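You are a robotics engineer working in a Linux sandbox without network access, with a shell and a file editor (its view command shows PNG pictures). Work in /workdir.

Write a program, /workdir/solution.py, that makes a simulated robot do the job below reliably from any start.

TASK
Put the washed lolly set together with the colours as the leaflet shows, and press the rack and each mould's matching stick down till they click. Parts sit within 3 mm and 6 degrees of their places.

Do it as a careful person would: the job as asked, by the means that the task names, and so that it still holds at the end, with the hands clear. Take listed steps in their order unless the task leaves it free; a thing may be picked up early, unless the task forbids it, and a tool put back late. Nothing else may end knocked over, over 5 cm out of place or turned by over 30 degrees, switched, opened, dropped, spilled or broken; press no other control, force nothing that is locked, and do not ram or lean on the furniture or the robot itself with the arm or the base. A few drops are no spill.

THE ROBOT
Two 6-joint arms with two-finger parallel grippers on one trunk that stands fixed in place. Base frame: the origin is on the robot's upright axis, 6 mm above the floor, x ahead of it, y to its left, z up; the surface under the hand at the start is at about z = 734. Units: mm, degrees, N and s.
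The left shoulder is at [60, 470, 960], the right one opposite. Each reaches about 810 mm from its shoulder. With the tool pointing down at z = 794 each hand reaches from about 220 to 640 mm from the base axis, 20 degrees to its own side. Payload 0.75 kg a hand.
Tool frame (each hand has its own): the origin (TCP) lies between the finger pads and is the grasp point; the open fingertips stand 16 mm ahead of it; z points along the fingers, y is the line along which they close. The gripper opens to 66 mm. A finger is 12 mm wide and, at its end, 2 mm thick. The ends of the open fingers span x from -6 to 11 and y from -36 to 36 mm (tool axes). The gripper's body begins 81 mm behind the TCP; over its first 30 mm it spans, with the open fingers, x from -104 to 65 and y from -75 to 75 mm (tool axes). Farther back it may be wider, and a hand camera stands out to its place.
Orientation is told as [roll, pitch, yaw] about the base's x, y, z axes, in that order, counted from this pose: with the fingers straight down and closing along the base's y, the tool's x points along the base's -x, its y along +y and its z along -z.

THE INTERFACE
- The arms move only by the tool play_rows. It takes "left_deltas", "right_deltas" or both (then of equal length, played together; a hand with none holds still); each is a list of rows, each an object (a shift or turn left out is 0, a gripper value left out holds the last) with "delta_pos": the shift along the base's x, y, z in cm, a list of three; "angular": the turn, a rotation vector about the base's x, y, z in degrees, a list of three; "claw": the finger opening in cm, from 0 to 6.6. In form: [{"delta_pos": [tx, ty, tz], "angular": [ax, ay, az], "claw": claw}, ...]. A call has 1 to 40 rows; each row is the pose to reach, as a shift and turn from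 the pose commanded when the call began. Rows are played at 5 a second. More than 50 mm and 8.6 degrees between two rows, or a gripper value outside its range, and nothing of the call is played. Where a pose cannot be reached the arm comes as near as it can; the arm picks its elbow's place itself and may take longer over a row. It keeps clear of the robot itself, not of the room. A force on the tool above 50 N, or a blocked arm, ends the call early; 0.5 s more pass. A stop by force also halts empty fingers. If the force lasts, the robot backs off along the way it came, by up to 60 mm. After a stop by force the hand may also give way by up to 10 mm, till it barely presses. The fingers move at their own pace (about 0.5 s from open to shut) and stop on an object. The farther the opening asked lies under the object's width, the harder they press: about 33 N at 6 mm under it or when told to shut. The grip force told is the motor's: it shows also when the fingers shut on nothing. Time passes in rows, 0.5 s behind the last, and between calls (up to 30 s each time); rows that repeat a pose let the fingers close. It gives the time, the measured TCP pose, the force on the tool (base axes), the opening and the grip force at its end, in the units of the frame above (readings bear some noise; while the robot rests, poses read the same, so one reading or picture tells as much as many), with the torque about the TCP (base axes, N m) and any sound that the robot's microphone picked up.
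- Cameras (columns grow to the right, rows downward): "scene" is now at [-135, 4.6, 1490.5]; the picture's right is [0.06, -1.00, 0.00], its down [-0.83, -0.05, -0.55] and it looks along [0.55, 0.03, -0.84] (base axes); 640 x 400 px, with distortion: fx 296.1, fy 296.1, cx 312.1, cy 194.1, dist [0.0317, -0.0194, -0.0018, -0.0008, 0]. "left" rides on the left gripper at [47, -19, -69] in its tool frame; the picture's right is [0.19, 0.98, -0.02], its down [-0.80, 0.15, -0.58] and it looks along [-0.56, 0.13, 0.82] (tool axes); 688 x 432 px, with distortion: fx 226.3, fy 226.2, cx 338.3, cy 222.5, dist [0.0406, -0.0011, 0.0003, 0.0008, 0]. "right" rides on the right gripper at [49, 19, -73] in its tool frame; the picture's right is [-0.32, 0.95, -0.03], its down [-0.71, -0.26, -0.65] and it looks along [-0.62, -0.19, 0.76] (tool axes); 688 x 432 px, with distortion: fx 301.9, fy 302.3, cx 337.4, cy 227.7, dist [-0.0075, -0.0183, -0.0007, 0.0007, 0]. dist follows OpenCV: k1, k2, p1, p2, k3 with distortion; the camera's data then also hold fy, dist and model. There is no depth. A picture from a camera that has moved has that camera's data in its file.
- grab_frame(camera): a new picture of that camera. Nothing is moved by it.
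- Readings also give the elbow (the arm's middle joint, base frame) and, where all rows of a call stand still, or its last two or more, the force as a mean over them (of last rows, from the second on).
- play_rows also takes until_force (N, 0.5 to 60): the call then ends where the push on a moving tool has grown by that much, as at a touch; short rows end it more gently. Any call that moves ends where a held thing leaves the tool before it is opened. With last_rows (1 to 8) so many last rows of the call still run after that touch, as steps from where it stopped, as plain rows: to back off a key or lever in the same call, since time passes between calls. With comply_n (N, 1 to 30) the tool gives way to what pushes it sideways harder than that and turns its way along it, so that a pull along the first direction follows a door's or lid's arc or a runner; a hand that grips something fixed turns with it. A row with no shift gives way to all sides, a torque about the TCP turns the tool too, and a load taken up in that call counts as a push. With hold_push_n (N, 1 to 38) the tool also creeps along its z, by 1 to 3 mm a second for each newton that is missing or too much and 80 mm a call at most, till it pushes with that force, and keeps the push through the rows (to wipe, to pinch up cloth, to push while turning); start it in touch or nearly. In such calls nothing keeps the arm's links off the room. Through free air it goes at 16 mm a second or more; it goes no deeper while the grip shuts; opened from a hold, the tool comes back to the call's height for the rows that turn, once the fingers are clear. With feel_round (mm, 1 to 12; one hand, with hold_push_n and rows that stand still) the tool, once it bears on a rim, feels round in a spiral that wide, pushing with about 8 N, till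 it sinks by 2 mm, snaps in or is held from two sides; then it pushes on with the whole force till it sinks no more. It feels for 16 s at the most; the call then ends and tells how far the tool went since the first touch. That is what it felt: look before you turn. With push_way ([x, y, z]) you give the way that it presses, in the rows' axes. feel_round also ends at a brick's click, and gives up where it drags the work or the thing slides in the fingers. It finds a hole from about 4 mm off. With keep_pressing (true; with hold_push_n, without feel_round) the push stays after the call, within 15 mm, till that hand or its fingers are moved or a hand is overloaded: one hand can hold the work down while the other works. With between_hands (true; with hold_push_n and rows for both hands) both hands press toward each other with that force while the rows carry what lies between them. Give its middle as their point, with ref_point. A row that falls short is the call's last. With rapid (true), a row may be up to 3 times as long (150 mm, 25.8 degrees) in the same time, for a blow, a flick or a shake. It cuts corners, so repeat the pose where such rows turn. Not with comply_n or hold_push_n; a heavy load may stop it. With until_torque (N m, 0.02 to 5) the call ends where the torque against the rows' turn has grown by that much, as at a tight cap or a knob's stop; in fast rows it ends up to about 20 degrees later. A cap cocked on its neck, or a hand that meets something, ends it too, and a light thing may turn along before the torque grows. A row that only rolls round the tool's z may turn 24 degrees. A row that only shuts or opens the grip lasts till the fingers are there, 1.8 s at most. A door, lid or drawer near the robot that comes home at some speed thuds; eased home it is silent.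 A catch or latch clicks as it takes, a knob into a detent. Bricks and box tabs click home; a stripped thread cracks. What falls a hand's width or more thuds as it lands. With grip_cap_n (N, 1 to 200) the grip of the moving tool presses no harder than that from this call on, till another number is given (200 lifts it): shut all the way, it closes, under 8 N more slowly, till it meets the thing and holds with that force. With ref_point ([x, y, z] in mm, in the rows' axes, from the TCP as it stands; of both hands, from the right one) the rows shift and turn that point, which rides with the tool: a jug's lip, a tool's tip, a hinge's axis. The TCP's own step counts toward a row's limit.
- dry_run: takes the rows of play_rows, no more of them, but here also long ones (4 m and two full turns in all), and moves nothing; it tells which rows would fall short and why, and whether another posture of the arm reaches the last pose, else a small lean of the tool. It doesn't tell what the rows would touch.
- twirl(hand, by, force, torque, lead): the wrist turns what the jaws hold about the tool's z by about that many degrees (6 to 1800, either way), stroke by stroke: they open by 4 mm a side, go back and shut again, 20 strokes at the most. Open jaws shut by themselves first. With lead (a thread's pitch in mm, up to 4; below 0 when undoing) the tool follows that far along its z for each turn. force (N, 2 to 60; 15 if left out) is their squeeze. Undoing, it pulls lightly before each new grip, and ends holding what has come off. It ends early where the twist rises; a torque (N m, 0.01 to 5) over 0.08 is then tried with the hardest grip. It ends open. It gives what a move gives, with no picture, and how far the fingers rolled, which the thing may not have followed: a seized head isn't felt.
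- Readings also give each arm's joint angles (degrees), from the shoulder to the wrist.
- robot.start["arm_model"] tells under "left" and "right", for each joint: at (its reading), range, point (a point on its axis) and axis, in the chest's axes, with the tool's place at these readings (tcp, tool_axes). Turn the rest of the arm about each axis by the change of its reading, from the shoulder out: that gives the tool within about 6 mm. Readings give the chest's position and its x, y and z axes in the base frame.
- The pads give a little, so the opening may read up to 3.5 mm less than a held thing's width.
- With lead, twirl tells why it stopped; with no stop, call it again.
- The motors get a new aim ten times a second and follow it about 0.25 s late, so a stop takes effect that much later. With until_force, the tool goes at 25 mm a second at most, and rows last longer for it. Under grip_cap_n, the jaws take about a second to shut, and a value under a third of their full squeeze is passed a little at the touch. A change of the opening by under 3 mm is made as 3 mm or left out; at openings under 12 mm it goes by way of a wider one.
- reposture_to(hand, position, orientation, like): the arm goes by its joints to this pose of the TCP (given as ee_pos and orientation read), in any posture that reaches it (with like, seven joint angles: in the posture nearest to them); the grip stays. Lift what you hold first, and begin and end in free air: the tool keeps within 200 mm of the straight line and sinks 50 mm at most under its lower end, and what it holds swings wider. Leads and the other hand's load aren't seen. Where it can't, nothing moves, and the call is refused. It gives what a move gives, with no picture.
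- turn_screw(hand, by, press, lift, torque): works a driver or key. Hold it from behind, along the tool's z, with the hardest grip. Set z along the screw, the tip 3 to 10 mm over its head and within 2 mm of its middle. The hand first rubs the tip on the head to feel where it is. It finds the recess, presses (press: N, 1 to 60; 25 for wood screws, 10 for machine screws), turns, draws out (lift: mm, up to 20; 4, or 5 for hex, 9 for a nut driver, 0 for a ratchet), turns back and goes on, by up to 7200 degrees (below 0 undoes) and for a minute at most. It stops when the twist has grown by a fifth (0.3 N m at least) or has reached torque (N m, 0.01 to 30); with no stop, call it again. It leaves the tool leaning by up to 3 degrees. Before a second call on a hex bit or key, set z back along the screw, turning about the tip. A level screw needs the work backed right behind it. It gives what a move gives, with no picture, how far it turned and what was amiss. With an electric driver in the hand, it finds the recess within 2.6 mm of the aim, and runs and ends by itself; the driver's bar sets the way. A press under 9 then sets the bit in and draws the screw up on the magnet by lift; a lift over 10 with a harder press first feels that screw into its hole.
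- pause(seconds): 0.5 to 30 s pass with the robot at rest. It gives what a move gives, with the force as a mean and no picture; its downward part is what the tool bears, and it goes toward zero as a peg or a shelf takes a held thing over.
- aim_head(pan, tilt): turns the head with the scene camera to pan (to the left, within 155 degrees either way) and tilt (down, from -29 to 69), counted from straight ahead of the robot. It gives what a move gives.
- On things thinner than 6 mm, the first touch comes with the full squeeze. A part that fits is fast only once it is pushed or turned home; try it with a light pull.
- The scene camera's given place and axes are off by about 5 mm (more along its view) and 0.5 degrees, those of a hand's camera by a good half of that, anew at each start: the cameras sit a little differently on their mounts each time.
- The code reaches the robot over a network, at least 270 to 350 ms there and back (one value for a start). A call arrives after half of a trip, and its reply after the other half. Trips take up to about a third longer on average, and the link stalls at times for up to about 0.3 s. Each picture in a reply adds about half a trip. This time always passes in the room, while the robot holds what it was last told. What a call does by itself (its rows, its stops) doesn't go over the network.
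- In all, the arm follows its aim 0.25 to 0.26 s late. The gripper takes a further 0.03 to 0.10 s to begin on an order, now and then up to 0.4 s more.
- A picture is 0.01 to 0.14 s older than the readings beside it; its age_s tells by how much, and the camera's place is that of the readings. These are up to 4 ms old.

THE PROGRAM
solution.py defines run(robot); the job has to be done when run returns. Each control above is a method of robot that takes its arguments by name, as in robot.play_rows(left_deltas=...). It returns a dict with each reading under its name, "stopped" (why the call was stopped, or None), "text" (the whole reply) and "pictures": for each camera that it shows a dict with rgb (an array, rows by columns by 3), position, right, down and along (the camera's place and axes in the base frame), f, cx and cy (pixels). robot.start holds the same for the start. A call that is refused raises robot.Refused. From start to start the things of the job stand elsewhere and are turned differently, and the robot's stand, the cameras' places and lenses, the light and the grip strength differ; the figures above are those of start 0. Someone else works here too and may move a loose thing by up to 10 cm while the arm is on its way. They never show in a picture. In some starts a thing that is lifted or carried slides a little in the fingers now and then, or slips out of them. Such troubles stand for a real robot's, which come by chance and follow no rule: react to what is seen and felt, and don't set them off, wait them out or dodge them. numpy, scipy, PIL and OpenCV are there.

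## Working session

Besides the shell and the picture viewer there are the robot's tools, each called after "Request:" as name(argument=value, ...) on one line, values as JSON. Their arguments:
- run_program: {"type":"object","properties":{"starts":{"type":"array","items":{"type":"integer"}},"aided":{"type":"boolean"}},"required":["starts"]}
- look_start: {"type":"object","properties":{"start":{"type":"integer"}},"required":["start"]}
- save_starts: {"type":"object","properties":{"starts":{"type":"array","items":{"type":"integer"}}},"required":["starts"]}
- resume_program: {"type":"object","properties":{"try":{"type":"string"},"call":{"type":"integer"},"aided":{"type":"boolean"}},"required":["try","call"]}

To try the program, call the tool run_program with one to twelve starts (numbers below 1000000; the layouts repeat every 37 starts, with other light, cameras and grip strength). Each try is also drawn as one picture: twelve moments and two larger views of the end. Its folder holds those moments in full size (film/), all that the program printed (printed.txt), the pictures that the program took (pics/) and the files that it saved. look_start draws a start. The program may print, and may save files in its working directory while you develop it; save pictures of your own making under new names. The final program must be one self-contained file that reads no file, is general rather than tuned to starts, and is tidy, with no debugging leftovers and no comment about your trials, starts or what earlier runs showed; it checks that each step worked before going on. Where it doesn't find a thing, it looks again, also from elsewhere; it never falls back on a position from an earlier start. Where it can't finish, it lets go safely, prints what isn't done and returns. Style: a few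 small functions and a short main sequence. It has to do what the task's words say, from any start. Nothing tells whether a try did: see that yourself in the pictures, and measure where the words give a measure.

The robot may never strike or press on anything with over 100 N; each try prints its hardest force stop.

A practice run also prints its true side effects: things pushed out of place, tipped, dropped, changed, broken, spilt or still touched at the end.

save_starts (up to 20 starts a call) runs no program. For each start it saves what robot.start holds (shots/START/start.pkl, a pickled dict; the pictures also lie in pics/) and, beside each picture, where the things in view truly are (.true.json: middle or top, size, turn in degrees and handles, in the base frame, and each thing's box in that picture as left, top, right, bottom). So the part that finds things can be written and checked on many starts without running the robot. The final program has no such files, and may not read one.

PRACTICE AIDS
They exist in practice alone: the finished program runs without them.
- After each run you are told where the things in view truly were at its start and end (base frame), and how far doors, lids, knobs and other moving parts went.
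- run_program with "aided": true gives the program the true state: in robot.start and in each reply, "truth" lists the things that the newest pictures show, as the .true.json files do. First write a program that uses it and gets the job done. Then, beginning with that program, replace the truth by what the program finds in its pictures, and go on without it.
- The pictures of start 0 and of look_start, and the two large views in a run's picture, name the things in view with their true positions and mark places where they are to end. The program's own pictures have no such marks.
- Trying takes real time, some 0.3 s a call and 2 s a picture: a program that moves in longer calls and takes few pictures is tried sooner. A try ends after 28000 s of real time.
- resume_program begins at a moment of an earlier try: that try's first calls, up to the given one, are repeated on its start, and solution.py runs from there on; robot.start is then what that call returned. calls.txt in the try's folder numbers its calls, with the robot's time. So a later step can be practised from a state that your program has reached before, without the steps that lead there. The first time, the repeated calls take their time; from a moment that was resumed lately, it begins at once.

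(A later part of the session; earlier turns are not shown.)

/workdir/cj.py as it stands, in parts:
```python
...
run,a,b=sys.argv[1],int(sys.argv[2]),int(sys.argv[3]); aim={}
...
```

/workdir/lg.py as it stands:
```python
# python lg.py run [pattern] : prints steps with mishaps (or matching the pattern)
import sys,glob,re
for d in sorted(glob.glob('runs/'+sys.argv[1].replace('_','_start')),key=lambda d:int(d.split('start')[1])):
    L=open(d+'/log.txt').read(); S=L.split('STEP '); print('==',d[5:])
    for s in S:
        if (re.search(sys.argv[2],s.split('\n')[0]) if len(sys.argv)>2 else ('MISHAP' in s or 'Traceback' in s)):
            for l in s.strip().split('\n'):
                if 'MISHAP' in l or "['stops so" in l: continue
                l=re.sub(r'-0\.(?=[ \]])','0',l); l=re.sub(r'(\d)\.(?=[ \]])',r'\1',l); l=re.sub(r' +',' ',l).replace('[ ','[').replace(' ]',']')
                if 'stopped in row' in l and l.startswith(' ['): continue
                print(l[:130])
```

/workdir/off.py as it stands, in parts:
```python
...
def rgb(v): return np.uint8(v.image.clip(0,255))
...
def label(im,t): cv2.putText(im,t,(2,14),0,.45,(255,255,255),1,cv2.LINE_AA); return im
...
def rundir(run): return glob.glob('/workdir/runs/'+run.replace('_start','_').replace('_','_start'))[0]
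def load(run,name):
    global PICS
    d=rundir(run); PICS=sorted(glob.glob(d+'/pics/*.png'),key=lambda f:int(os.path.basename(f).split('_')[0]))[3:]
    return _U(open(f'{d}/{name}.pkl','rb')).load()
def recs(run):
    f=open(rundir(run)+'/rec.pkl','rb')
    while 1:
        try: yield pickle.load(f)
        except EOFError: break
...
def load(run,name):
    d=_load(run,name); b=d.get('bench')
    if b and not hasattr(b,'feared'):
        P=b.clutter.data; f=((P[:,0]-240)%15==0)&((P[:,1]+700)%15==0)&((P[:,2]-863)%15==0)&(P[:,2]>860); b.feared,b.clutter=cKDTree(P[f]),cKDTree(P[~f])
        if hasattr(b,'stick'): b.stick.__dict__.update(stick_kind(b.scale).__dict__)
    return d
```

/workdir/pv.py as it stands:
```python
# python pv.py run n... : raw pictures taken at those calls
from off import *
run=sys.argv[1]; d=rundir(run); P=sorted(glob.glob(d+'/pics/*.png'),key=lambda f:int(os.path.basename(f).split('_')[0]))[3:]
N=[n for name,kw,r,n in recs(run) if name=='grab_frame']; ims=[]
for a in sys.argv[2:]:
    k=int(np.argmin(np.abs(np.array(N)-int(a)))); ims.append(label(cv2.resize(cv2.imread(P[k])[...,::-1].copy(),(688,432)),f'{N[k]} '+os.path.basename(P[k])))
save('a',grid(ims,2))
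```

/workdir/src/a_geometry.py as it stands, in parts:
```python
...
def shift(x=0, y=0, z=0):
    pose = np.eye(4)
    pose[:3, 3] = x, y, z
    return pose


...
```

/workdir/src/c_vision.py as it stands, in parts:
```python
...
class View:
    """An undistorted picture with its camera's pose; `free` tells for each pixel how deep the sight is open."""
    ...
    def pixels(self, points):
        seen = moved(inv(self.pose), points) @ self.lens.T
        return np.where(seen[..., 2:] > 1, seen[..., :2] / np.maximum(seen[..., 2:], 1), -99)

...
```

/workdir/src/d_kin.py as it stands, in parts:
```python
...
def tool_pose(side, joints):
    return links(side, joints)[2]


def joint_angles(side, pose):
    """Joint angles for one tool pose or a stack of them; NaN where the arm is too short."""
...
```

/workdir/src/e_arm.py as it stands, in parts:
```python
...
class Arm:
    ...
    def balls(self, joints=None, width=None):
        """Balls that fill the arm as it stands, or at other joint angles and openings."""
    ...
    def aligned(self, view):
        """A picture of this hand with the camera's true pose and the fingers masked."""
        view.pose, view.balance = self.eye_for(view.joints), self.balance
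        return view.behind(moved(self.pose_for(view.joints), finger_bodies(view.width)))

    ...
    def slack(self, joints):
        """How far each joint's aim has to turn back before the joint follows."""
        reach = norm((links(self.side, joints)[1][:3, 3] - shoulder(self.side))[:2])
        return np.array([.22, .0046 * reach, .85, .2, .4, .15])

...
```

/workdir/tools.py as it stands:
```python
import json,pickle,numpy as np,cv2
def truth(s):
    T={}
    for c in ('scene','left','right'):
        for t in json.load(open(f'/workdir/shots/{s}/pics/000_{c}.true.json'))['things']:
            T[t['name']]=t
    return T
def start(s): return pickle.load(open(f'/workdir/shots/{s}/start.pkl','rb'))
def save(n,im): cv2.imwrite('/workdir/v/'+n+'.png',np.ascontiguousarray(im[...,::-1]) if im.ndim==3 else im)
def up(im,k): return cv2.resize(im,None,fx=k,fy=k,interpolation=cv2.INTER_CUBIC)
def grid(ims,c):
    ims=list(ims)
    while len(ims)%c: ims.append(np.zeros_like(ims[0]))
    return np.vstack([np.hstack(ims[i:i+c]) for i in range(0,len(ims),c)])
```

View /workdir/v/a.png

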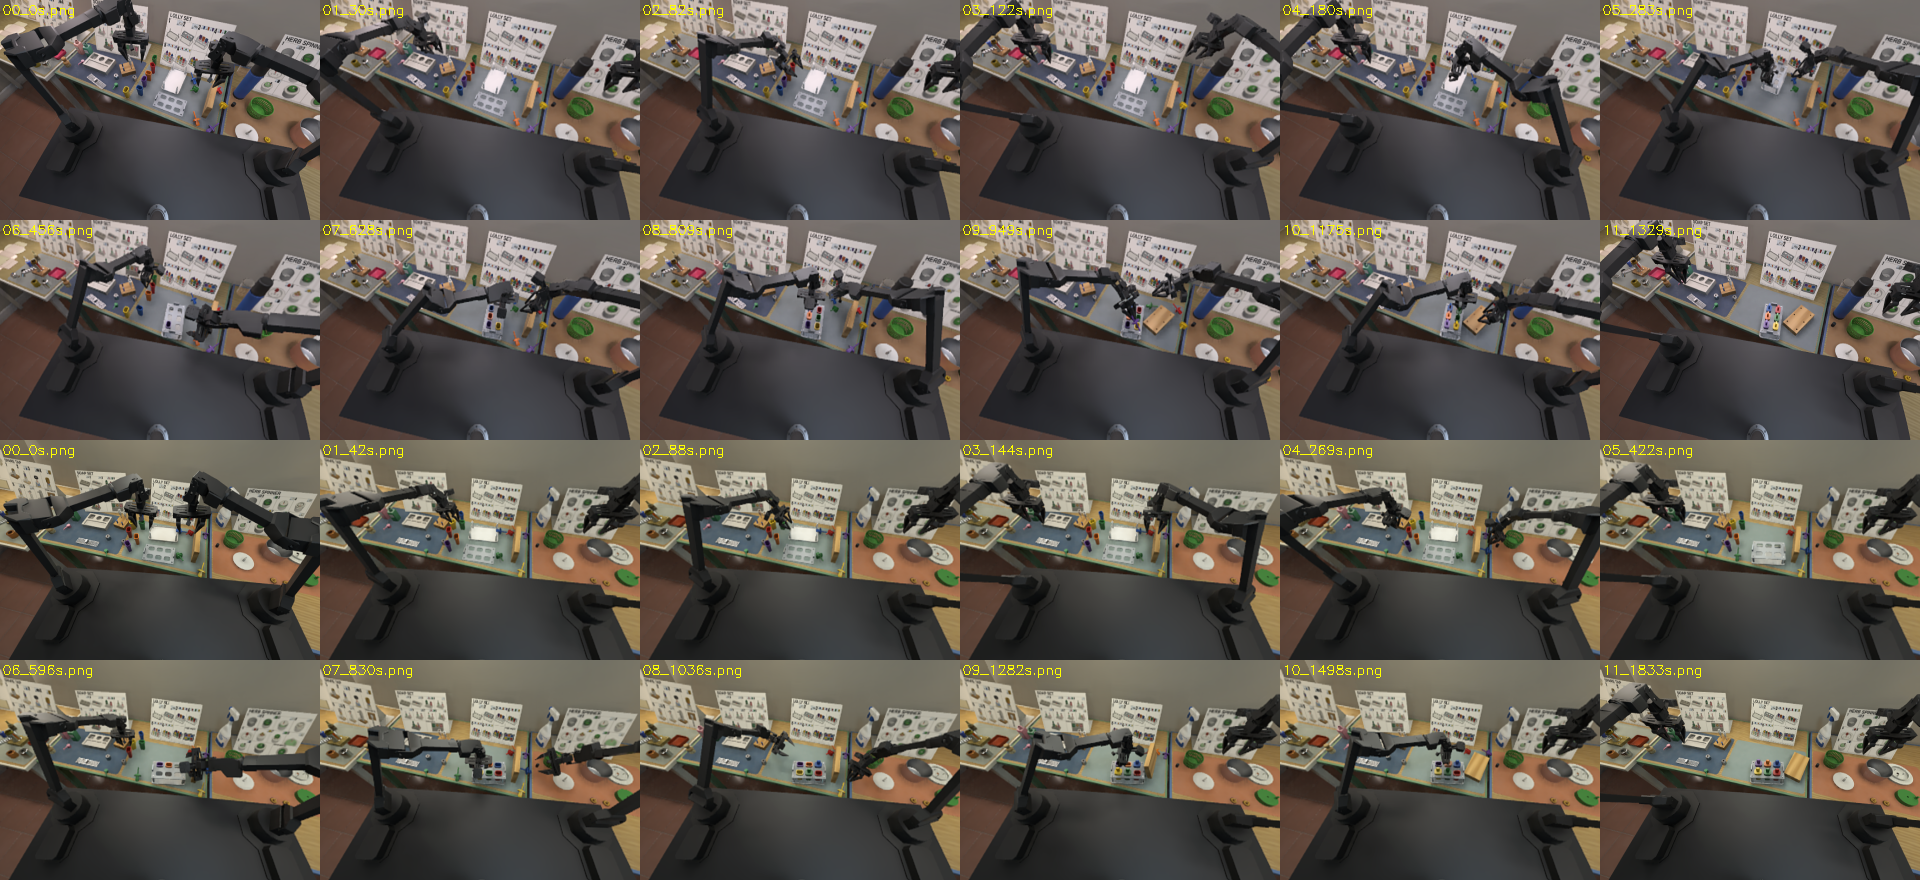

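```bash
cd /workdir && cat > pb.py <<'E'
# python pb.py run pickle n... : pictures at calls with block / hand model overlay
from off import *
import off
run,pk=sys.argv[1:3]; B=load(run,pk)['bench']; ims=[]; R=[]; st={}
for name,kw,r,n in recs(run):
    if isinstance(r,dict) and 'left_ee_pos' in r:
        for h,s in (('left',1),('right',-1)):
            P=shift(*r[h+'_ee_pos']); P[:3,:3]=Rotation.from_euler('xyz',r[h+'_orientation'],True).as_matrix()*(-1,1,-1); st[h]=(joint_angles(s,P),r[h+'_gripper_width'])
    if name=='grab_frame': R.append((n,kw['camera'],r,dict(st)))
def getview(a):
    k=int(np.argmin([abs(x[0]-int(a)) for x in R])); n,c,r,st=R[k]; arm=B.arms[c=='right']
    v=View({**r['pictures'][c],'rgb':cv2.imread(off.PICS[k])[...,::-1].copy()}); v.joints,v.width=st[c]; return arm.aligned(v),n,c,arm,st
if __name__=='__main__':
  for a in sys.argv[3:]:
    v,n,c,arm,st=getview(a); im=rgb(v).copy()
    for p in v.pixels(B.block[::7]): cv2.circle(im,tuple(np.int32(p.clip(-999,9999))),0,(0,255,255))
    ims.append(label(cv2.resize(im,None,fx=.7,fy=.7,interpolation=cv2.INTER_AREA),f'{run} {n} {c}'))
  save(os.environ.get('O','a'),grid(ims,4))
E
O=b python pb.py 029_26 at402 404 406 412 414; O=c python pb.py 029_13 at566 569 581 586 588; python -c "
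import cv2,numpy as np
cv2.imwrite('v/a.png',np.vstack([cv2.imread('v/b.png'),cv2.imread('v/c.png')]))"; python cj.py 029_26 403 411; python cj.py 029_13 578 585
```

```text
403 r 19 p [ 290 -296  846] q [ 21.3  12.1 124.6  26.7  61.7  60.8] trail [ 0.2  0.3 -0.2  0.1 -0.2 -0.3] F [2 0 4] 20.7
405 r 5 p [ 278 -290  812] q [ 23.3  16.5 127.2  28.8  55.2  59.2] trail [-0.3  0.4  0.1  0.1 -0.6 -0.4] F [3 1 3] 20.7
407 r 4 p [ 271 -283  791] q [ 25.   19.7 128.3  31.1  51.1  57.6] trail [-0.3  0.4 -0.   0.2 -0.4 -0.3] F [4 0 4] 20.7
408 r 2 p [ 270 -282  791] q [ 25.2  19.7 128.3  31.1  51.   57.6] trail [-0.1  0.4 -0.   0.2 -0.4 -0.3] F [2 0 3] 6.2
409 r 6 p [ 267 -284  852] q [ 25.2   9.7 126.8  26.9  61.9  63.9] trail [ 0.   1.9  0.8 -0.  -0.3 -0.5] F [-3  0 -7] 6.2
410 l 23 p [ 311  473 1059] q [  1.7 -21.2 111.7  -3.1  88.3  -2.2] trail [ 0.1  2.  -0.3 -0.4 -0.4  0. ] F [10 -1  3] 20.7
411 r 14 p [414 -52 947] q [33.6 28.2 89.1 65.7 57.  93.1] trail [-0.1  0.7  0.9  0.  -0.  -0.8] F [-9 -6  0] 6.4
578 r 20 p [ 583 -212  835] q [  20.5   40.1   78.1   26.2   41.2 -128. ] trail [ 0.2  0.7 -0.4 -0.   0.1 -0.3] F [3 1 3] 20.9
580 r 5 p [ 588 -201  802] q [  21.6   45.3   75.    26.2   39.5 -126.5] trail [-0.1  0.5  0.8 -0.3  0.2 -0.2] F [-10  -5   2] 20.9
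582 r 4 p [ 596 -188  780] q [  22.4   49.7   71.1   26.7   38.5 -126.5] trail [-0.1  0.7  0.6 -0.2  0.3  0.2] F [-12  -5   3] 20.9
583 r 2 p [ 596 -188  780] q [  22.4   49.7   71.1   26.9   38.4 -126.6] trail [-0.1  0.7  0.6 -0.1  0.1  0.1] F [-12  -6   4] 7.0
584 r 7 p [ 595 -188  839] q [  22.6   43.6   70.2   23.1   44.5 -121.9] trail [ 0.1  3.1  0.8 -0.4 -0.4  0.3] F [-2 -2 -6] 7.0
585 r 33 p [392 -41 920] q [  69.    28.8  103.3  -94.7   51.7 -111.5] trail [-0.1  0.6 -0.4  0.5 -0.3 -0.1] F [1 1 2] 7.0
```

View /workdir/v/a.png

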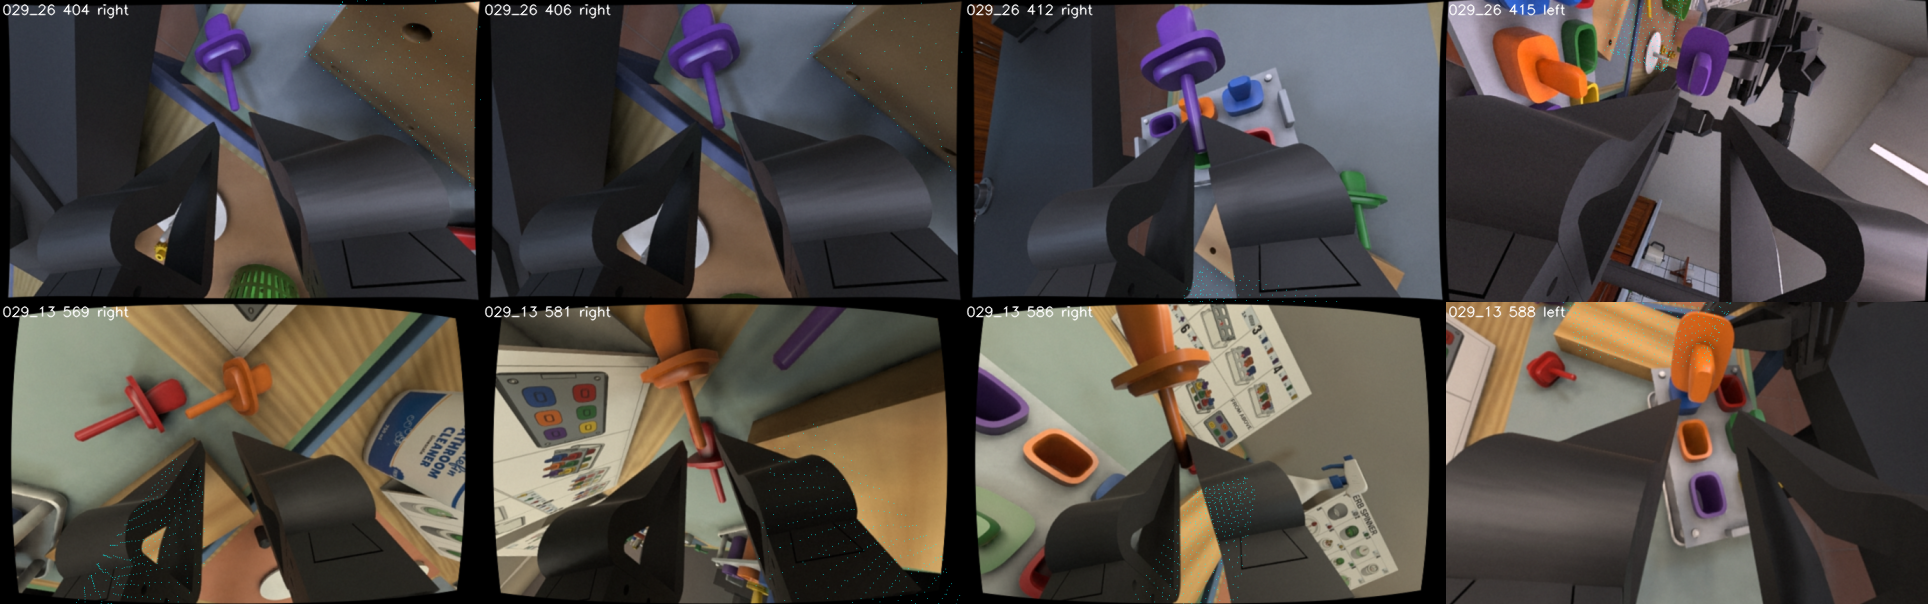

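```bash
cd /workdir && cat > t26.py <<'E'
# gaps along the aims, with a play model
from off import *
run,pk=sys.argv[1:3]; B=load(run,pk)['bench']; aim={}; q={}; tree=cKDTree(B.block)
def rd(r,n):
    P=shift(*r[n+'_ee_pos']); P[:3,:3]=Rotation.from_euler('xyz',r[n+'_orientation'],True).as_matrix()*(-1,1,-1); return P
for name,kw,r,n in recs(run):
    if name=='start':
        for h,s in (('left',1),('right',-1)): q[h]=joint_angles(s,rd(r,h)); aim[h]=tool_pose(s,q[h]-(0,1.05,.3,0,0,0))
    if name=='play_rows' and isinstance(r,dict):
        h='left' if 'left_deltas' in kw else 'right'; s=1 if h=='left' else -1; arm=B.arms[s<0]; Q=[q[h]]
        for row in kw[h+'_deltas']:
            P=aim[h].copy(); P[:3,3]+=np.array(row['delta_pos'])*10; P[:3,:3]=Rotation.from_rotvec(row['angular'],degrees=True).as_matrix()@P[:3,:3]
            a=joint_angles(s,P)+(-.1,.5,-.1,0,-.2,-.1); Q.append(np.clip(Q[-1],a,a+arm.slack(a)))
        aim[h]=P; q[h]=joint_angles(s,rd(r,h)); Q=np.array(Q); Qd=np.array([np.interp(np.arange(0,len(Q)-.9,.25),range(len(Q)),c) for c in Q.T]).T
        bl=arm.balls(Qd,r[h+'_gripper_width']); g=tree.query(bl[...,:3])[0]-bl[...,3]
        if g.min()<float(sys.argv[3]) and len(Q)>9:
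            i,j=np.unravel_index(g.argmin(),g.shape); print(n,h,len(Q),'row',i/4,'ball',j,round(g.min()),'ends',g[[0,-1]].min(1).round(),bl[i,j].round(),'v',(Qd[min(i+4,len(Qd)-1)]-Qd[i]).round(1))
E
python t26.py 029_26 at402 24; echo; python t26.py 029_13 at566 24
```

```text
411 right 15 row 4.25 ball 9 -3 ends [41. 50.] [ 318. -225.  860.    4.] v [ 0.9  2.  -4.   4.1 -0.5  3.2]
496 right 24 row 11.25 ball 42 16 ends [40. 23.] [ 375. -178.  889.   25.] v [-1.   0.2 -0.6  2.8 -1.2  3.4]
545 right 26 row 24.0 ball 32 17 ends [255.  17.] [ 538. -229.  850.    8.] v [0. 0. 0. 0. 0. 0.]
553 right 28 row 0.0 ball 34 22 ends [ 22. 290.] [ 539. -250.  872.    9.] v [-0.1 -0.5  0.  -0.1  0.  -0.1]

103 right 32 row 30.25 ball 38 18 ends [317.  18.] [ 497. -156.  891.   25.] v [ 0.  0.  0.  0. -0.  0.]
130 right 16 row 4.5 ball 19 23 ends [49. 64.] [ 483. -237.  878.    1.] v [ 2.1 -0.9 -2.5  0.4 -1.7  4.9]
331 right 10 row 2.75 ball 19 24 ends [26. 54.] [ 318. -159.  885.    1.] v [ 5.2 -0.5 -2.  -0.5 -4.7 -0.6]
435 right 28 row 7.75 ball 11 -4 ends [40. 37.] [ 324. -197.  861.    6.] v [ 0.5  0.8 -1.9  1.3  0.2  5.7]
568 right 23 row 14.5 ball 34 11 ends [69. 17.] [ 544. -183.  871.    9.] v [-0.5  0.6 -0.8 -0.3  0.5  2.5]
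573 right 30 row 0.0 ball 19 21 ends [ 21. 108.] [ 549. -184.  870.    1.] v [ 0.  -0.3  0.   0.   0.   0. ]
576 right 19 row 11.25 ball 9 23 ends [31. 24.] [ 540. -248.  870.    4.] v [ 0.9  0.6 -0.6 -2.   0.7 -3.3]
578 right 21 row 20.0 ball 17 18 ends [18. 18.] [ 546. -245.  870.   11.] v [0. 0. 0. 0. 0. 0.]
585 right 34 row 0.0 ball 42 21 ends [21. 36.] [ 534. -260.  890.   25.] v [ 0.  -0.3 -0.   0.3  0.2 -0.2]
696 right 32 row 31.0 ball 38 21 ends [72. 21.] [ 402. -125.  856.   25.] v [0. 0. 0. 0. 0. 0.]
705 right 41 row 40.0 ball 2 22 ends [48. 22.] [ 485. -161.  841.    1.] v [0. 0. 0. 0. 0. 0.]
707 right 32 row 1.0 ball 2 24 ends [25. 30.] [ 506. -163.  849.    1.] v [-0.  -0.1  0.1  0.  -0.2  1.1]
725 right 28 row 15.75 ball 32 21 ends [74. 36.] [ 352. -204.  888.    8.] v [-0.7 -0.1  2.2  1.5  0.8  3.6]
754 right 23 row 21.75 ball 42 16 ends [33. 16.] [ 458. -250.  885.   25.] v [-0.  0.  0.  0. -0.  0.]
763 right 24 row 0.0 ball 42 17 ends [ 17. 170.] [ 487. -251.  891.   25.] v [-0.1 -0.3  0.   0.4  0.  -0.3]
```

```bash
cd /workdir && python cj.py 029_31 214 226; echo; python cj.py 029_31 420 423;echo; python cj.py 029_31 516 528; python pv.py 029_31 515 524 533 543
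```

```text
214 l 5 p [593 209 828] q [ 32.8  61.9  34.4 -20.5  84.4 -90. ] trail [ 0.1 -0.2  1.4  0.4 -0.6 -0.1] F [ 3 -4  4] 44.2
216 l 4 p [599 217 802] q [ 31.9  64.8  33.8 -20.8  82.6 -89.7] trail [ 0.1  0.9  0.   0.4  0.4 -0.3] F [-14   8   2] 44.2
217 l 2 p [601 216 802] q [ 31.9  64.8  33.9 -20.8  82.  -89.4] trail [-0.2  0.9  0.1  0.4  0.   0.1] F [ 6 -3  1] 44.2
218 l 2 p [600 217 805] q [ 32.   64.7  33.5 -21.2  82.8 -89.4] trail [-0.1  0.9  1.2  0.1 -0.5  0.3] F [-12   9   0] 44.2
219 l 2 p [600 217 805] q [ 32.   64.7  33.5 -21.2  82.8 -89.4] trail [-0.1  0.9  1.2  0.2 -0.5  0.3] F [-12   7   0] 44.2
220 l 2 p [602 215 810] q [ 32.1  64.7  32.6 -21.3  83.1 -89.4] trail [-0.1  0.8  0.3  0.2 -0.2  0.3] F [-10   8   1] 44.2
221 l 2 p [598 219 803] q [ 32.   64.7  34.1 -21.3  83.  -89.6] trail [-0.1  0.7  0.7 -0.2 -0.4  0.3] F [-15   9   1] 44.2
222 l 2 p [602 214 810] q [ 32.2  65.   31.9 -21.3  83.5 -89.7] trail [-0.   1.   0.  -0.2  0.1  0.1] F [-6  4  1] 44.2
223 l 2 p [598 217 802] q [ 32.   65.4  32.5 -20.9  83.8 -89.7] trail [ 0.1  1.3 -0.5  0.   0.2  0.2] F [ 3 -1  1] 44.2
224 l 2 p [599 217 797] q [ 32.   65.5  33.5 -21.2  82.4 -89.8] trail [ 0.1  1.4  0.5  0.3 -0.4  0.1] F [ 8 -6  0] 44.2
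225 l 2 p [599 217 797] q [ 32.   65.5  33.5 -21.2  82.4 -89.8] trail [ 0.1  1.4  0.5  0.3 -0.4  0.1] F [ 2 -1  0] 28.1
226 l 6 p [602 216 871] q [ 32.   61.8  26.7 -21.1  91.1 -92.5] trail [ 0.1  3.1  0.6 -0.1 -0.4  0.5] F [-2  2 -5] 28.1

420 l 3 p [383  20 890] q [ 54.3  44.7  53.2   0.1  81.1 143.6] trail [ 0.   3.3 -0.8  0.2  0.6 -0. ] F [ 10 -14  -1] 9.9
421 l 7 p [384  19 852] q [ 54.4  46.   58.3  -0.2  73.6 143.3] trail [ 0.1 -0.3 -0.2  0.3  0.1  0.1] F [ 1 -4 12] 9.9
422 l 2 p [384  19 851] q [ 54.4  46.   58.4  -0.2  73.5 143.3] trail [ 0.1 -1.  -0.3  0.3  0.1 -0.1] F [-6  7 15] 9.9
423 l 2 p [384  19 851] q [ 54.4  46.   58.4  -0.2  73.5 143.3] trail [ 0.1 -1.  -0.3  0.3  0.1 -0.1] F [-6  6 15] 9.9

516 l 2 p [329  13 891] q [ 59.7  39.8  61.9  -0.4  78.5 -31.6] trail [ 0.1  0.6  0.3 -0.1  0.4 -0.2] F [-7 10 -1] 9.9
517 l 7 p [329  13 854] q [ 59.7  41.2  66.8  -0.6  71.3 -31.1] trail [ 0.1 -0.5 -0.3 -0.   0.4  0. ] F [ 1 -3 15] 9.9
518 l 2 p [329  13 854] q [ 59.7  41.2  66.8  -0.6  71.3 -31.1] trail [ 0.1 -0.5 -0.3 -0.   0.4  0. ] F [ 1 -3 15] 9.9
519 r 2 p [217 -51 938] q [ 81.3  11.6 105.  -35.3  52.6  47.1] trail [-0.1  0.   1.1  0.4 -0.4  0. ] F [-1 -8  0] 66.0
520 l 6 p [328  14 909] q [ 59.7  38.3  61.3  -0.6  80.3 -31. ] trail [-0.1  3.   0.4 -0.1  0.   0.1] F [ 0  0 -6] 9.9
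521 l 3 p [328  14 896] q [ 59.8  39.   62.6  -0.5  78.5 -31.2] trail [-0.   0.3  0.2 -0.3 -0.1  0.4] F [ 1 -2  4] 9.9
522 r 3 p [220 -55 935] q [ 80.8  11.9 104.7 -34.7  53.5  46.1] trail [-0.   0.1  1.   0.6 -0.3 -0.1] F [-2 -8  0] 66.0
525 l 2 p [328  15 890] q [ 59.7  38.7  64.3  -0.5  76.5 -31.9] trail [ 0.1  2.8  0.2 -0.3  0.   0.5] F [  6 -13  -1] 9.9
526 l 7 p [329  12 852] q [ 59.7  40.9  67.8  -0.4  69.6 -32.5] trail [ 0.1 -0.1 -0.1 -0.1 -0.   0. ] F [ 4 -7 15] 9.9
527 l 2 p [329  12 850] q [ 59.7  41.   67.9  -0.4  69.4 -32.5] trail [ 0.1 -0.1  0.  -0.1 -0.2  0. ] F [ 2 -5 10] 9.9
528 r 2 p [220 -55 935] q [ 80.7  11.9 104.7 -34.7  53.5  46.1] trail [-0.   0.1  1.   0.6 -0.3 -0.2] F [-1 -8  0] 66.0
```

View /workdir/v/a.png

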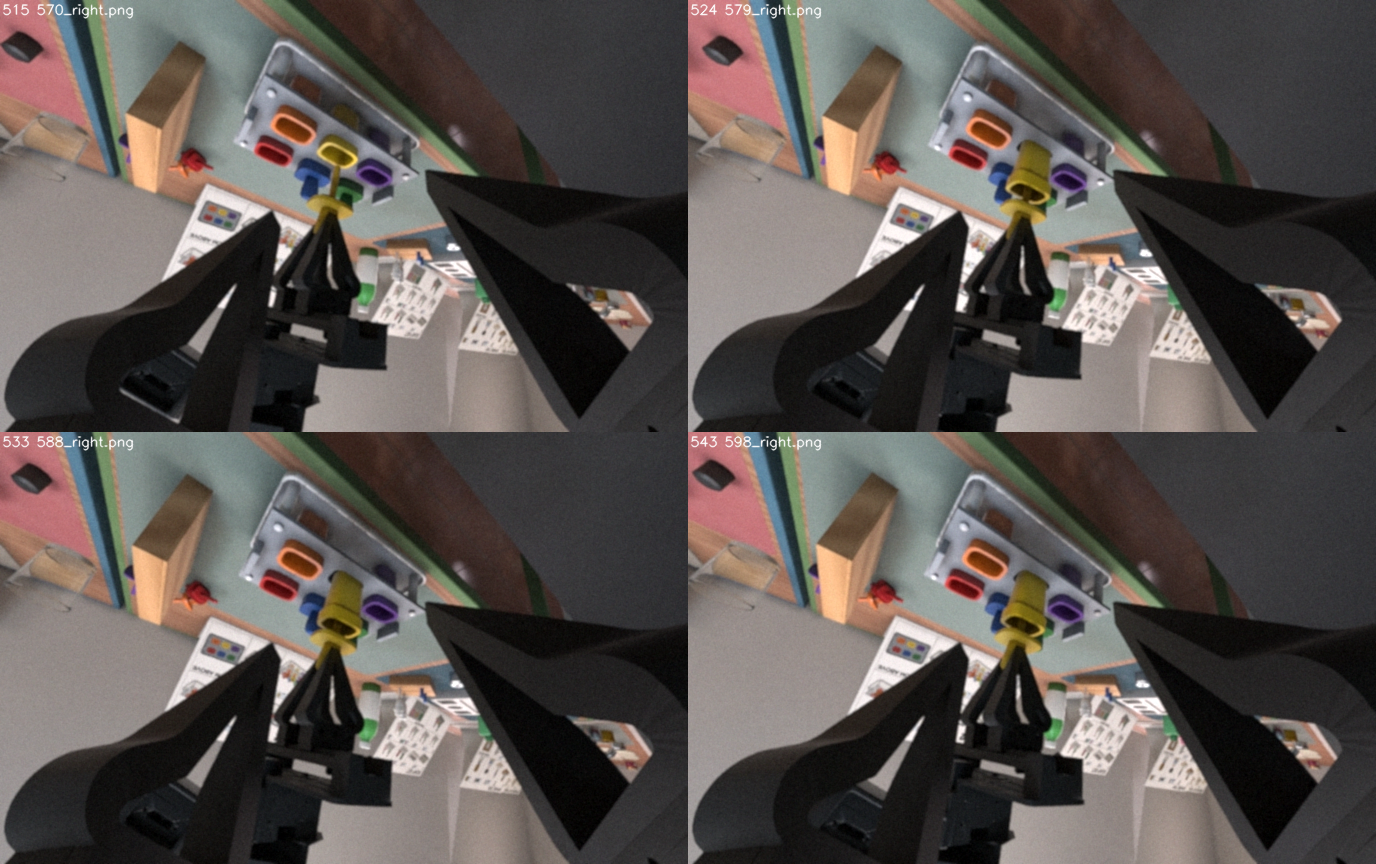

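```bash
cd /workdir && cat > pz.py <<'E'
# python pz.py run n:x:y:r ... : zoomed raw pictures
from off import *
run=sys.argv[1]; d=rundir(run); P=sorted(glob.glob(d+'/pics/*.png'),key=lambda f:int(os.path.basename(f).split('_')[0]))[3:]
N=[n for name,kw,r,n in recs(run) if name=='grab_frame']; ims=[]
for a in sys.argv[2:]:
    n,x,y,r=map(int,a.split(':')); k=int(np.argmin(np.abs(np.array(N)-n))); im=cv2.imread(P[k])[...,::-1]; s=200/r
    im=cv2.warpAffine(im,np.array([[s,0,200-s*x],[0,s,200-s*y]]),(400,400),flags=cv2.INTER_CUBIC); ims.append(label(np.uint8(255*(im/255)**.7),f'{N[k]} '+os.path.basename(P[k])))
save('a',grid(ims,4))
E
python pz.py 029_31 515:335:180:55 524:335:180:55 533:340:180:55 543:335:180:55 514:350:230:110 523:350:230:110 532:350:230:110 542:350:230:110; grep -E 'CAL|SEATED' runs/029_start31/log.txt | head -12; python lg.py '029_*' | grep -B3 -E 'held up|way$' | grep -v -E 'see rack' | cut -c1-100 | head -60
```

```text
CAL [12, 15] 0 [1.  0.8 0.9 2.  1.6 0.4] [ 1.2 -6.3 -1.2  0.7 -6.8]
SEATED green mould [-0.7 -0.8 -0.1 -0.2  0.1  0.1] 181 385.0
SEATED blue mould [ 0.7 -0.3  0.3  0.1  0.   0.7] 210 453.2
SEATED yellow mould [-0.5 -0.5  0.9 -0.3 -0.1  0.1] 312 655.9
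SEATED orange mould [ 0.   0.3  0.8  0.2 -0.2  0.3] 338 712.5
SEATED purple mould [ 0.7  0.8  0.8  0.2 -0.4 -0.4] 360 771.7
SEATED red mould [ 1.   0.3  0.6 -0.  -0.1  0.7] 392 828.0
SEATED blue stick [-0.4 -0.3  1.1 -0.3 -0.1 -0.4] 440 933.4
SEATED green stick [-0.4  0.7  0.7  0.1 -0.   0.2] 490 1027.4
SEATED orange stick [ 1.4  0.2  0.4  0.3  0.1 -0.3] 601 1265.1
SEATED red stick [-1.2 -0.3  0.7 -0.2  0.1 -0.5] 645 1365.3
SEATED purple stick [1.2 0.8 0.9 0.1 0.3 0.4] 705 1492.6
SEATED green stick [0 0.9 0.3 0 0 -0.1] 540 1203.8
put_in red stick 540 1203.8
 pick red stick right 62.8 1836 [0.4 0.7 -0.6 546.6 -283.3 780.7]
the right arm finds no free way
--
 shut left blue stick 9.9 11.2 0 [-0.5 0.6 0.2 0 -0.3 0] 412 882.5
 see blue stick 2 0.72 [-0.6 0.1 0.7 0.3 -0.9 -0.6] 419
the left arm is held up
--
 see yellow stick 2 0.85 [-0.5 -0.2 -0.8 0.1 0.1 -0.4] 515
 LAG left [0.7 -0.6 9.2] 6 [0.8 -3.1 15] 517
the left arm is held up
 see yellow stick 2 0.78 [-0.1 -0.1 -0.3 -0.5 0.9 0.6] 524
the left arm is held up
 see yellow stick 2 0.77 [-0.9 0.4 0.5 -0.5 2.6 1] 533
the left arm is held up
 see yellow stick 2 0.76 [-0.4 0 0.1 0.5 1.6 -0.8] 543
the left arm is held up
 LAG left [8.8 0.2 14.7] 5 [4.8 1.5 18.1] 553
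the left arm is held up
 LAG left [5.5 1.4 11.6] 4 [1.4 4.6 19.1] 557
the left arm is held up
--
 see purple stick 2 0.83 [-0.8 0.3 -0.6 0.6 0.3 1] 679
 LAG left [0.4 -2.5 9] 6 [0.7 2.7 11.7] 681
the left arm is held up
--
 meet 21.8 4 [0 0 1]
 see orange mould 2 0.91 [0 -0.7 -0.2 0.2 0.5 1.2] 324
 see orange mould 3 0.91 [0.1 -0.2 0.1 -0.2 -0.1 -0.2] 326
the right arm is held up
 LAG right [-11.9 9 -14.6] 6 [8.7 8.8 -0.8] 335
the right arm is held up
--
 meet 20.1 4 [0 0 1]
 see orange mould 2 0.9 [0 0.6 0 0.3 0 0.4] 342
 see orange mould 3 0.91 [-0.1 -0.3 0.1 -0.2 0 -0.2] 344
something is in the right hand's way
--
 see orange mould 2 0.91 [0.4 0 -0.3 0.2 0 0.1] 360
 see orange mould 3 0.91 [0 -0.2 0.1 -0.2 0 -0.3] 362
 LAG right [4.5 -4 6.9] 3 [-3.6 -9.2 3.5] 363
the right arm is held up
 LAG right [-10.3 6.4 -13.9] 6 [9.8 9.7 1] 368
 LAG left [-1.6 1.1 -28.2] 6 [0.4 -2.5 -16.5] 369
the left arm is held up
--
 see purple mould 1 0.95 [-0.2 0.1 -0.1 0 0.1 0.1] 262
 shut left purple mould 47.9 50.2 0 [-0.6 0.1 -0.6 -0.1 0.1 -0.1] 264 606.7
 LAG right [-4.7 1.8 -25.2] 23 [8.6 0.5 1.8] 266
the right arm is held up
```

View /workdir/v/a.png

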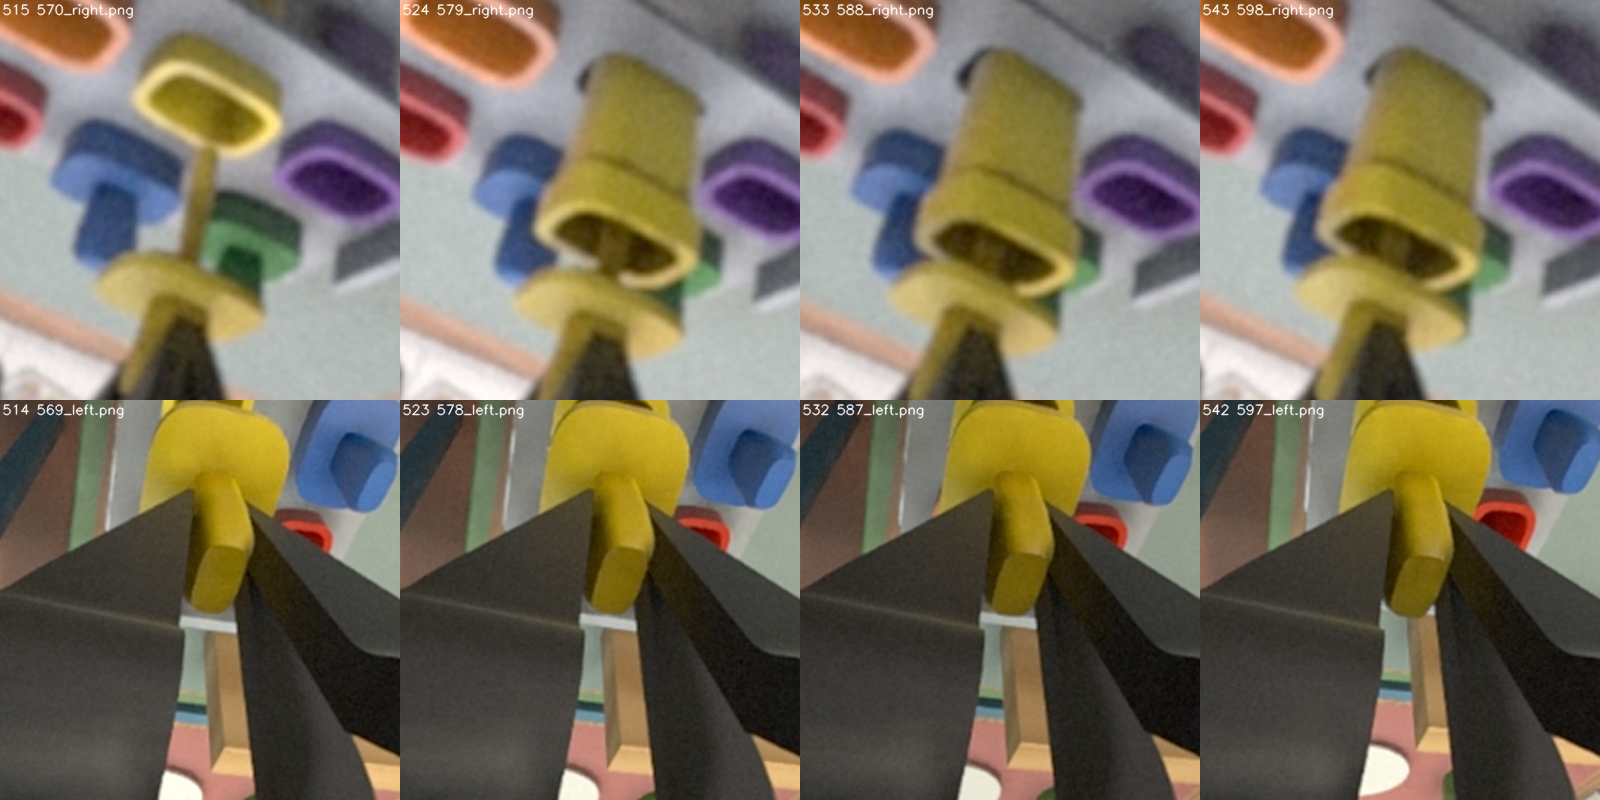

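```bash
cd /workdir && for r in 22 34 35 7; do python lg.py 029_$r | grep -v -E '^ (see|down|pressed|\[)|SEATED' | cut -c1-105; done; python lg.py 029_13 | grep 'see rack' | tr '\n' ';' | cut -c1-300; grep -E 'see rack|search rack' runs/029_start13/log.txt | awk '{print $NF":"$4}' | tr '\n' ' '
```

```text
== 029_start22
put_in red mould 314 712.5
 pick red mould left 40.7 95 [0.3 0.1 -0.9 633.4 201.5 814.2]
 shut left red mould 58.2 52.5 0 [-0.2 -1.1 -0.9 -0.3 0 -0.1] 322 732.0
the fingers have missed the red mould
 search red mould [639.9 203.3 767.1] 3 0.92 [0 0 1 640.9 202.8 736.3] 331
 pick red mould left 42.4 311 [0.5 0 -0.9 638.3 202.1 815.8]
 shut left red mould 57.6 50.6 15 [1.2 -0.6 -1.7 -0.2 0.3 -0.2] 338 766.4
the fingers have missed the red mould
 search red mould [640.2 203.3 767.1] 3 0.93 [0 0 1 641.9 204.1 737.1] 347
 pick red mould left 45.6 79 [0.5 0 -0.9 633.7 203.5 813.6]
 shut left red mould 57.9 50.6 15 [-2.3 0 -0.4 -0.2 -0.3 -0.3] 353 795.8
the fingers have missed the red mould
 search red mould [641.1 203.7 767.1] 3 0.95 [0 0 1 643.6 204.3 736.7] 362
 pick red mould left 48.9 113 [0.4 0.3 -0.9 636.8 199.6 813.2]
 shut left red mould 48.3 51.7 0 [-1.5 -1.4 -0.9 0.4 -0.5 -0.2] 368 825.1
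put_in orange stick 388 863.1
 pick orange stick right 22.8 446 [0.6 0 -0.8 537.5 -150.6 775.6]
 shut right orange stick 7.0 8.3 0 [0 -1.9 0.1 0.2 -0.2 0.2] 394 886.1
 meet 9.3 1162 [0.1 0.8 0.6]
 LAG right [5.1 -7.5 2.7] 18 [0.8 -5.6 3.3] 396
the orange stick is not where it was
 search orange stick [415.6 -7.5 934.7] 3 0.91 [0.1 0.8 0.5 411 -2.3 930.5] 407
 meet 8.3 1162 [0.1 0.8 0.6]
 shut left orange stick 11.5 12.8 0 [0.8 1.3 -0.6 0.2 0 -0.2] 416 929.1
== 029_start34
put_in orange mould 311 676.5
 pick orange mould left 32.2 390 [0.9 0.1 -0.5 588.5 148.2 768.4]
 shut left orange mould 34.9 37.3 0 [-0.6 0.2 -0.5 0.1 -0.2 0.1] 319 698.2
 meet 21.8 4 [0 0 1]
the right arm is held up
 LAG right [-11.9 9 -14.6] 6 [8.7 8.8 -0.8] 335
the right arm is held up
 LAG right [-5.8 4 -6.4] 5 [-0.7 -0.5 -5.2] 338
 meet 20.1 4 [0 0 1]
something is in the right hand's way
 LAG left [-0.2 1.5 -16.6] 6 [0.5 -0.6 -13.2] 356
 meet 20.0 4 [0 0 1]
 LAG left [0.7 -3.2 17.2] 13 [0.3 -1.5 -6] 357
 LAG right [4.5 -4 6.9] 3 [-3.6 -9.2 3.5] 363
the right arm is held up
 LAG right [-10.3 6.4 -13.9] 6 [9.8 9.7 1] 368
 LAG left [-1.6 1.1 -28.2] 6 [0.4 -2.5 -16.5] 369
the left arm is held up
 LAG left [5 0.7 15] 28 [6.1 -4.2 -2.6] 373
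== 029_start35
put_in orange mould 192 422.7
 pick orange mould left 14.7 6 [0.3 -0.1 -0.9 599 163.1 823.8]
 shut left orange mould 33.8 36.5 0 [0.8 -0.4 1 -0.2 -0.2 0.2] 201 446.0
the left arm stopped: stopped in row 12 (left hand): the held thing left the tool; the commanded pose is 
 LAG left [2.8 0 11.7] 6 [0.2 -1.1 -4.7] 207
 search orange mould [490.8 66.8 773.2] 3 0.91 [0.8 -0.6 0.1 521.2 60.7 762] 213
 pick orange mould left 30.4 30 [0.3 -0.2 -0.9 548.3 38.1 773.8]
 shut left orange mould 27.4 28.2 0 [-0.6 0.4 -0.2 0 0 0.4] 219 498.5
 meet 12.2 7 [0.2 -1 0.1]
 shut right orange mould 33.8 36.5 0 [-0.3 -0.1 0.5 0.2 -0.4 -0.1] 228 517.9
put_in purple mould 242 552.0
 pick purple mould left 11.3 8 [0 0 -1 442.9 235 823.6]
 shut left purple mould 33.8 36.5 0 [0.8 -1.1 -0.3 0.1 0.3 0.5] 248 569.7
the left arm stopped: stopped in row 6 (left hand): the held thing left the tool; the commanded pose is n
 search purple mould [442 232.8 773.2] 3 0.9 [0.2 -0.3 0.9 445.1 226.5 748] 258
 pick purple mould left 18.4 364 [-0.1 0.2 -1 461.6 199.3 821.5]
 shut left purple mould 47.9 50.2 0 [-0.6 0.1 -0.6 -0.1 0.1 -0.1] 264 606.7
 LAG right [-4.7 1.8 -25.2] 23 [8.6 0.5 1.8] 266
the right arm is held up
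put_in orange stick 395 902.1
 pick orange stick right 23.0 1720 [0 0.3 -1 573.4 -279.2 770]
 LAG right [9 1.1 7.2] 18 [-11.4 -1.7 1.5] 396
 shut right orange stick 7.2 8.2 0 [0.1 0.6 -0.9 0.2 -0.1 -0.2] 403 922.2
the right arm stopped: stopped in row 6 (right hand): the held thing left the tool; the commanded pose is
 LAG right [3.5 0.4 8.8] 6 [0.7 0.5 -5.1] 407
 search orange stick [562 -250.9 773.2] 3 0.92 [-0.3 0.9 -0.4 567 -254.6 760.1] 413
 pick orange stick right 22.8 575 [0.2 -0.1 -1 573.8 -283.7 780.5]
 shut right orange stick 7.2 8.2 0 [-0.3 0.6 -1.4 0.1 -0.2 -0.1] 431 976.0
 meet 9.3 10 [0 1 0.1]
 LAG left [-4.2 -1.1 -17.6] 28 [6.7 -3.1 -4.9] 435
 shut left orange stick 11.5 12.9 0 [-0.5 0.6 -0.4 0.2 0.6 -0.1] 443 1000.0
 LAG left [7.6 -5.1 11] 30 [-10.2 14.1 -3.8] 447
put_in blue stick 564 1242.5
 pick blue stick right 32.0 1901 [-0.1 -0.1 -1 502.2 -187.3 797.5]
 shut right blue stick 0.0 8.2 0 [-0.4 -0.5 1.1 0.2 0.3 -0.1] 574 1267.1
the fingers have missed the blue stick
 search blue stick [536.3 -167.8 773.2] 3 0.96 [0.8 0.5 -0.4 544.3 -161.8 761.5] 583
 pick blue stick right 26.9 1579 [0.4 -0.3 -0.9 527.6 -166.7 776.8]
 shut right blue stick 7.2 8.3 0 [0.9 0.8 0.2 -0.1 0.3 0] 590 1300.9
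 meet 11.7 12 [0.7 0.7 0.1]
 LAG left [-6.4 1.4 -7.4] 19 [6.9 -1 2.3] 592
 LAG left [11.6 7.2 1.4] 40 [-8.9 3.7 1.9] 596
 shut left blue stick 11.5 12.9 0 [0.3 1.1 -0.3 0.1 0.1 0.6] 602 1330.0
 LAG left [5.3 -1.9 8.7] 24 [-9.7 13.7 -3.2] 606
== 029_start7
seat_rack rack 102 203.4
 pick rack right 10.3 10 [0 0 -1 330.7 -152.7 771.8]
 shut right rack 7.0 6.8 0 [-0.5 -0.1 0.1 0 0.2 -0.1] 109 253.4
 rack [4.5 0.1 12 0 -0.8 0.9] [2.9 1.5 16.2]
 rack [4.6 0 13.6 -0.1 -1.6 0.9] [7.3 5.7 17.5]
 rack [4.6 0 12.7 0 -1.1 0.9] [5.4 3.1 16.8]
 rack [5.4 -1.4 12.8 0 -1.2 0.7] [2.9 2.9 15.7]
 rack [5.5 -2.2 12.3 -0.1 -0.9 0.6] [-1 -1.2 13.9]
the rack doesn't go onto the pegs
 rack [2 -1.7 11.3 -0.2 -0.6 0.3] [0.6 -1 20.9]
 rack [-0.6 0.2 2.2 0.4 -0.6 0] [1 -0.3 5.5]
 see rack 2 0.73 [-2 0.9 0 0 0 -0.1] 449; see rack 2 0.75 [1 0 0 0 0 0.1] 468; see rack 2 0.75 [-0.4 0 0 0 0 0.1] 488; see rack 2 0.73 [0.5 0.2 0 0 0 -0.1] 496; see rack 2 0.72 [0.1 -0.3 0 0 0 0] 518; see rack 2 0.76 [-0.2 0 0 0 0 0] 531; see rack 2 0.67 [0.1 0.4 0 0 0 0.1] 557; see rack 2 0.65 [-0.
120:0.97 123:0.96 132:0.97 136:0.97 148:0.97 152:0.97 170:0.97 172:0.98 184:1.1 188:0.99 202:1.1 214:0.97 221:0.99 233:0.97 241:0.97 254:0.98 262:0.98 278:0.99 288:0.98 308:0.98 320:0.94 333:0.98 340:0.97 375:0.96 384:0.94 417:0.99 427:0.98 449:0.73 468:0.75 488:0.75 496:0.73 518:0.72 531:0.76 557:0.67 564:0.65 599:0.81 677:0.85 694:0.97 727:0.96 746:0.96 777:0.96 787:0.96 
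```

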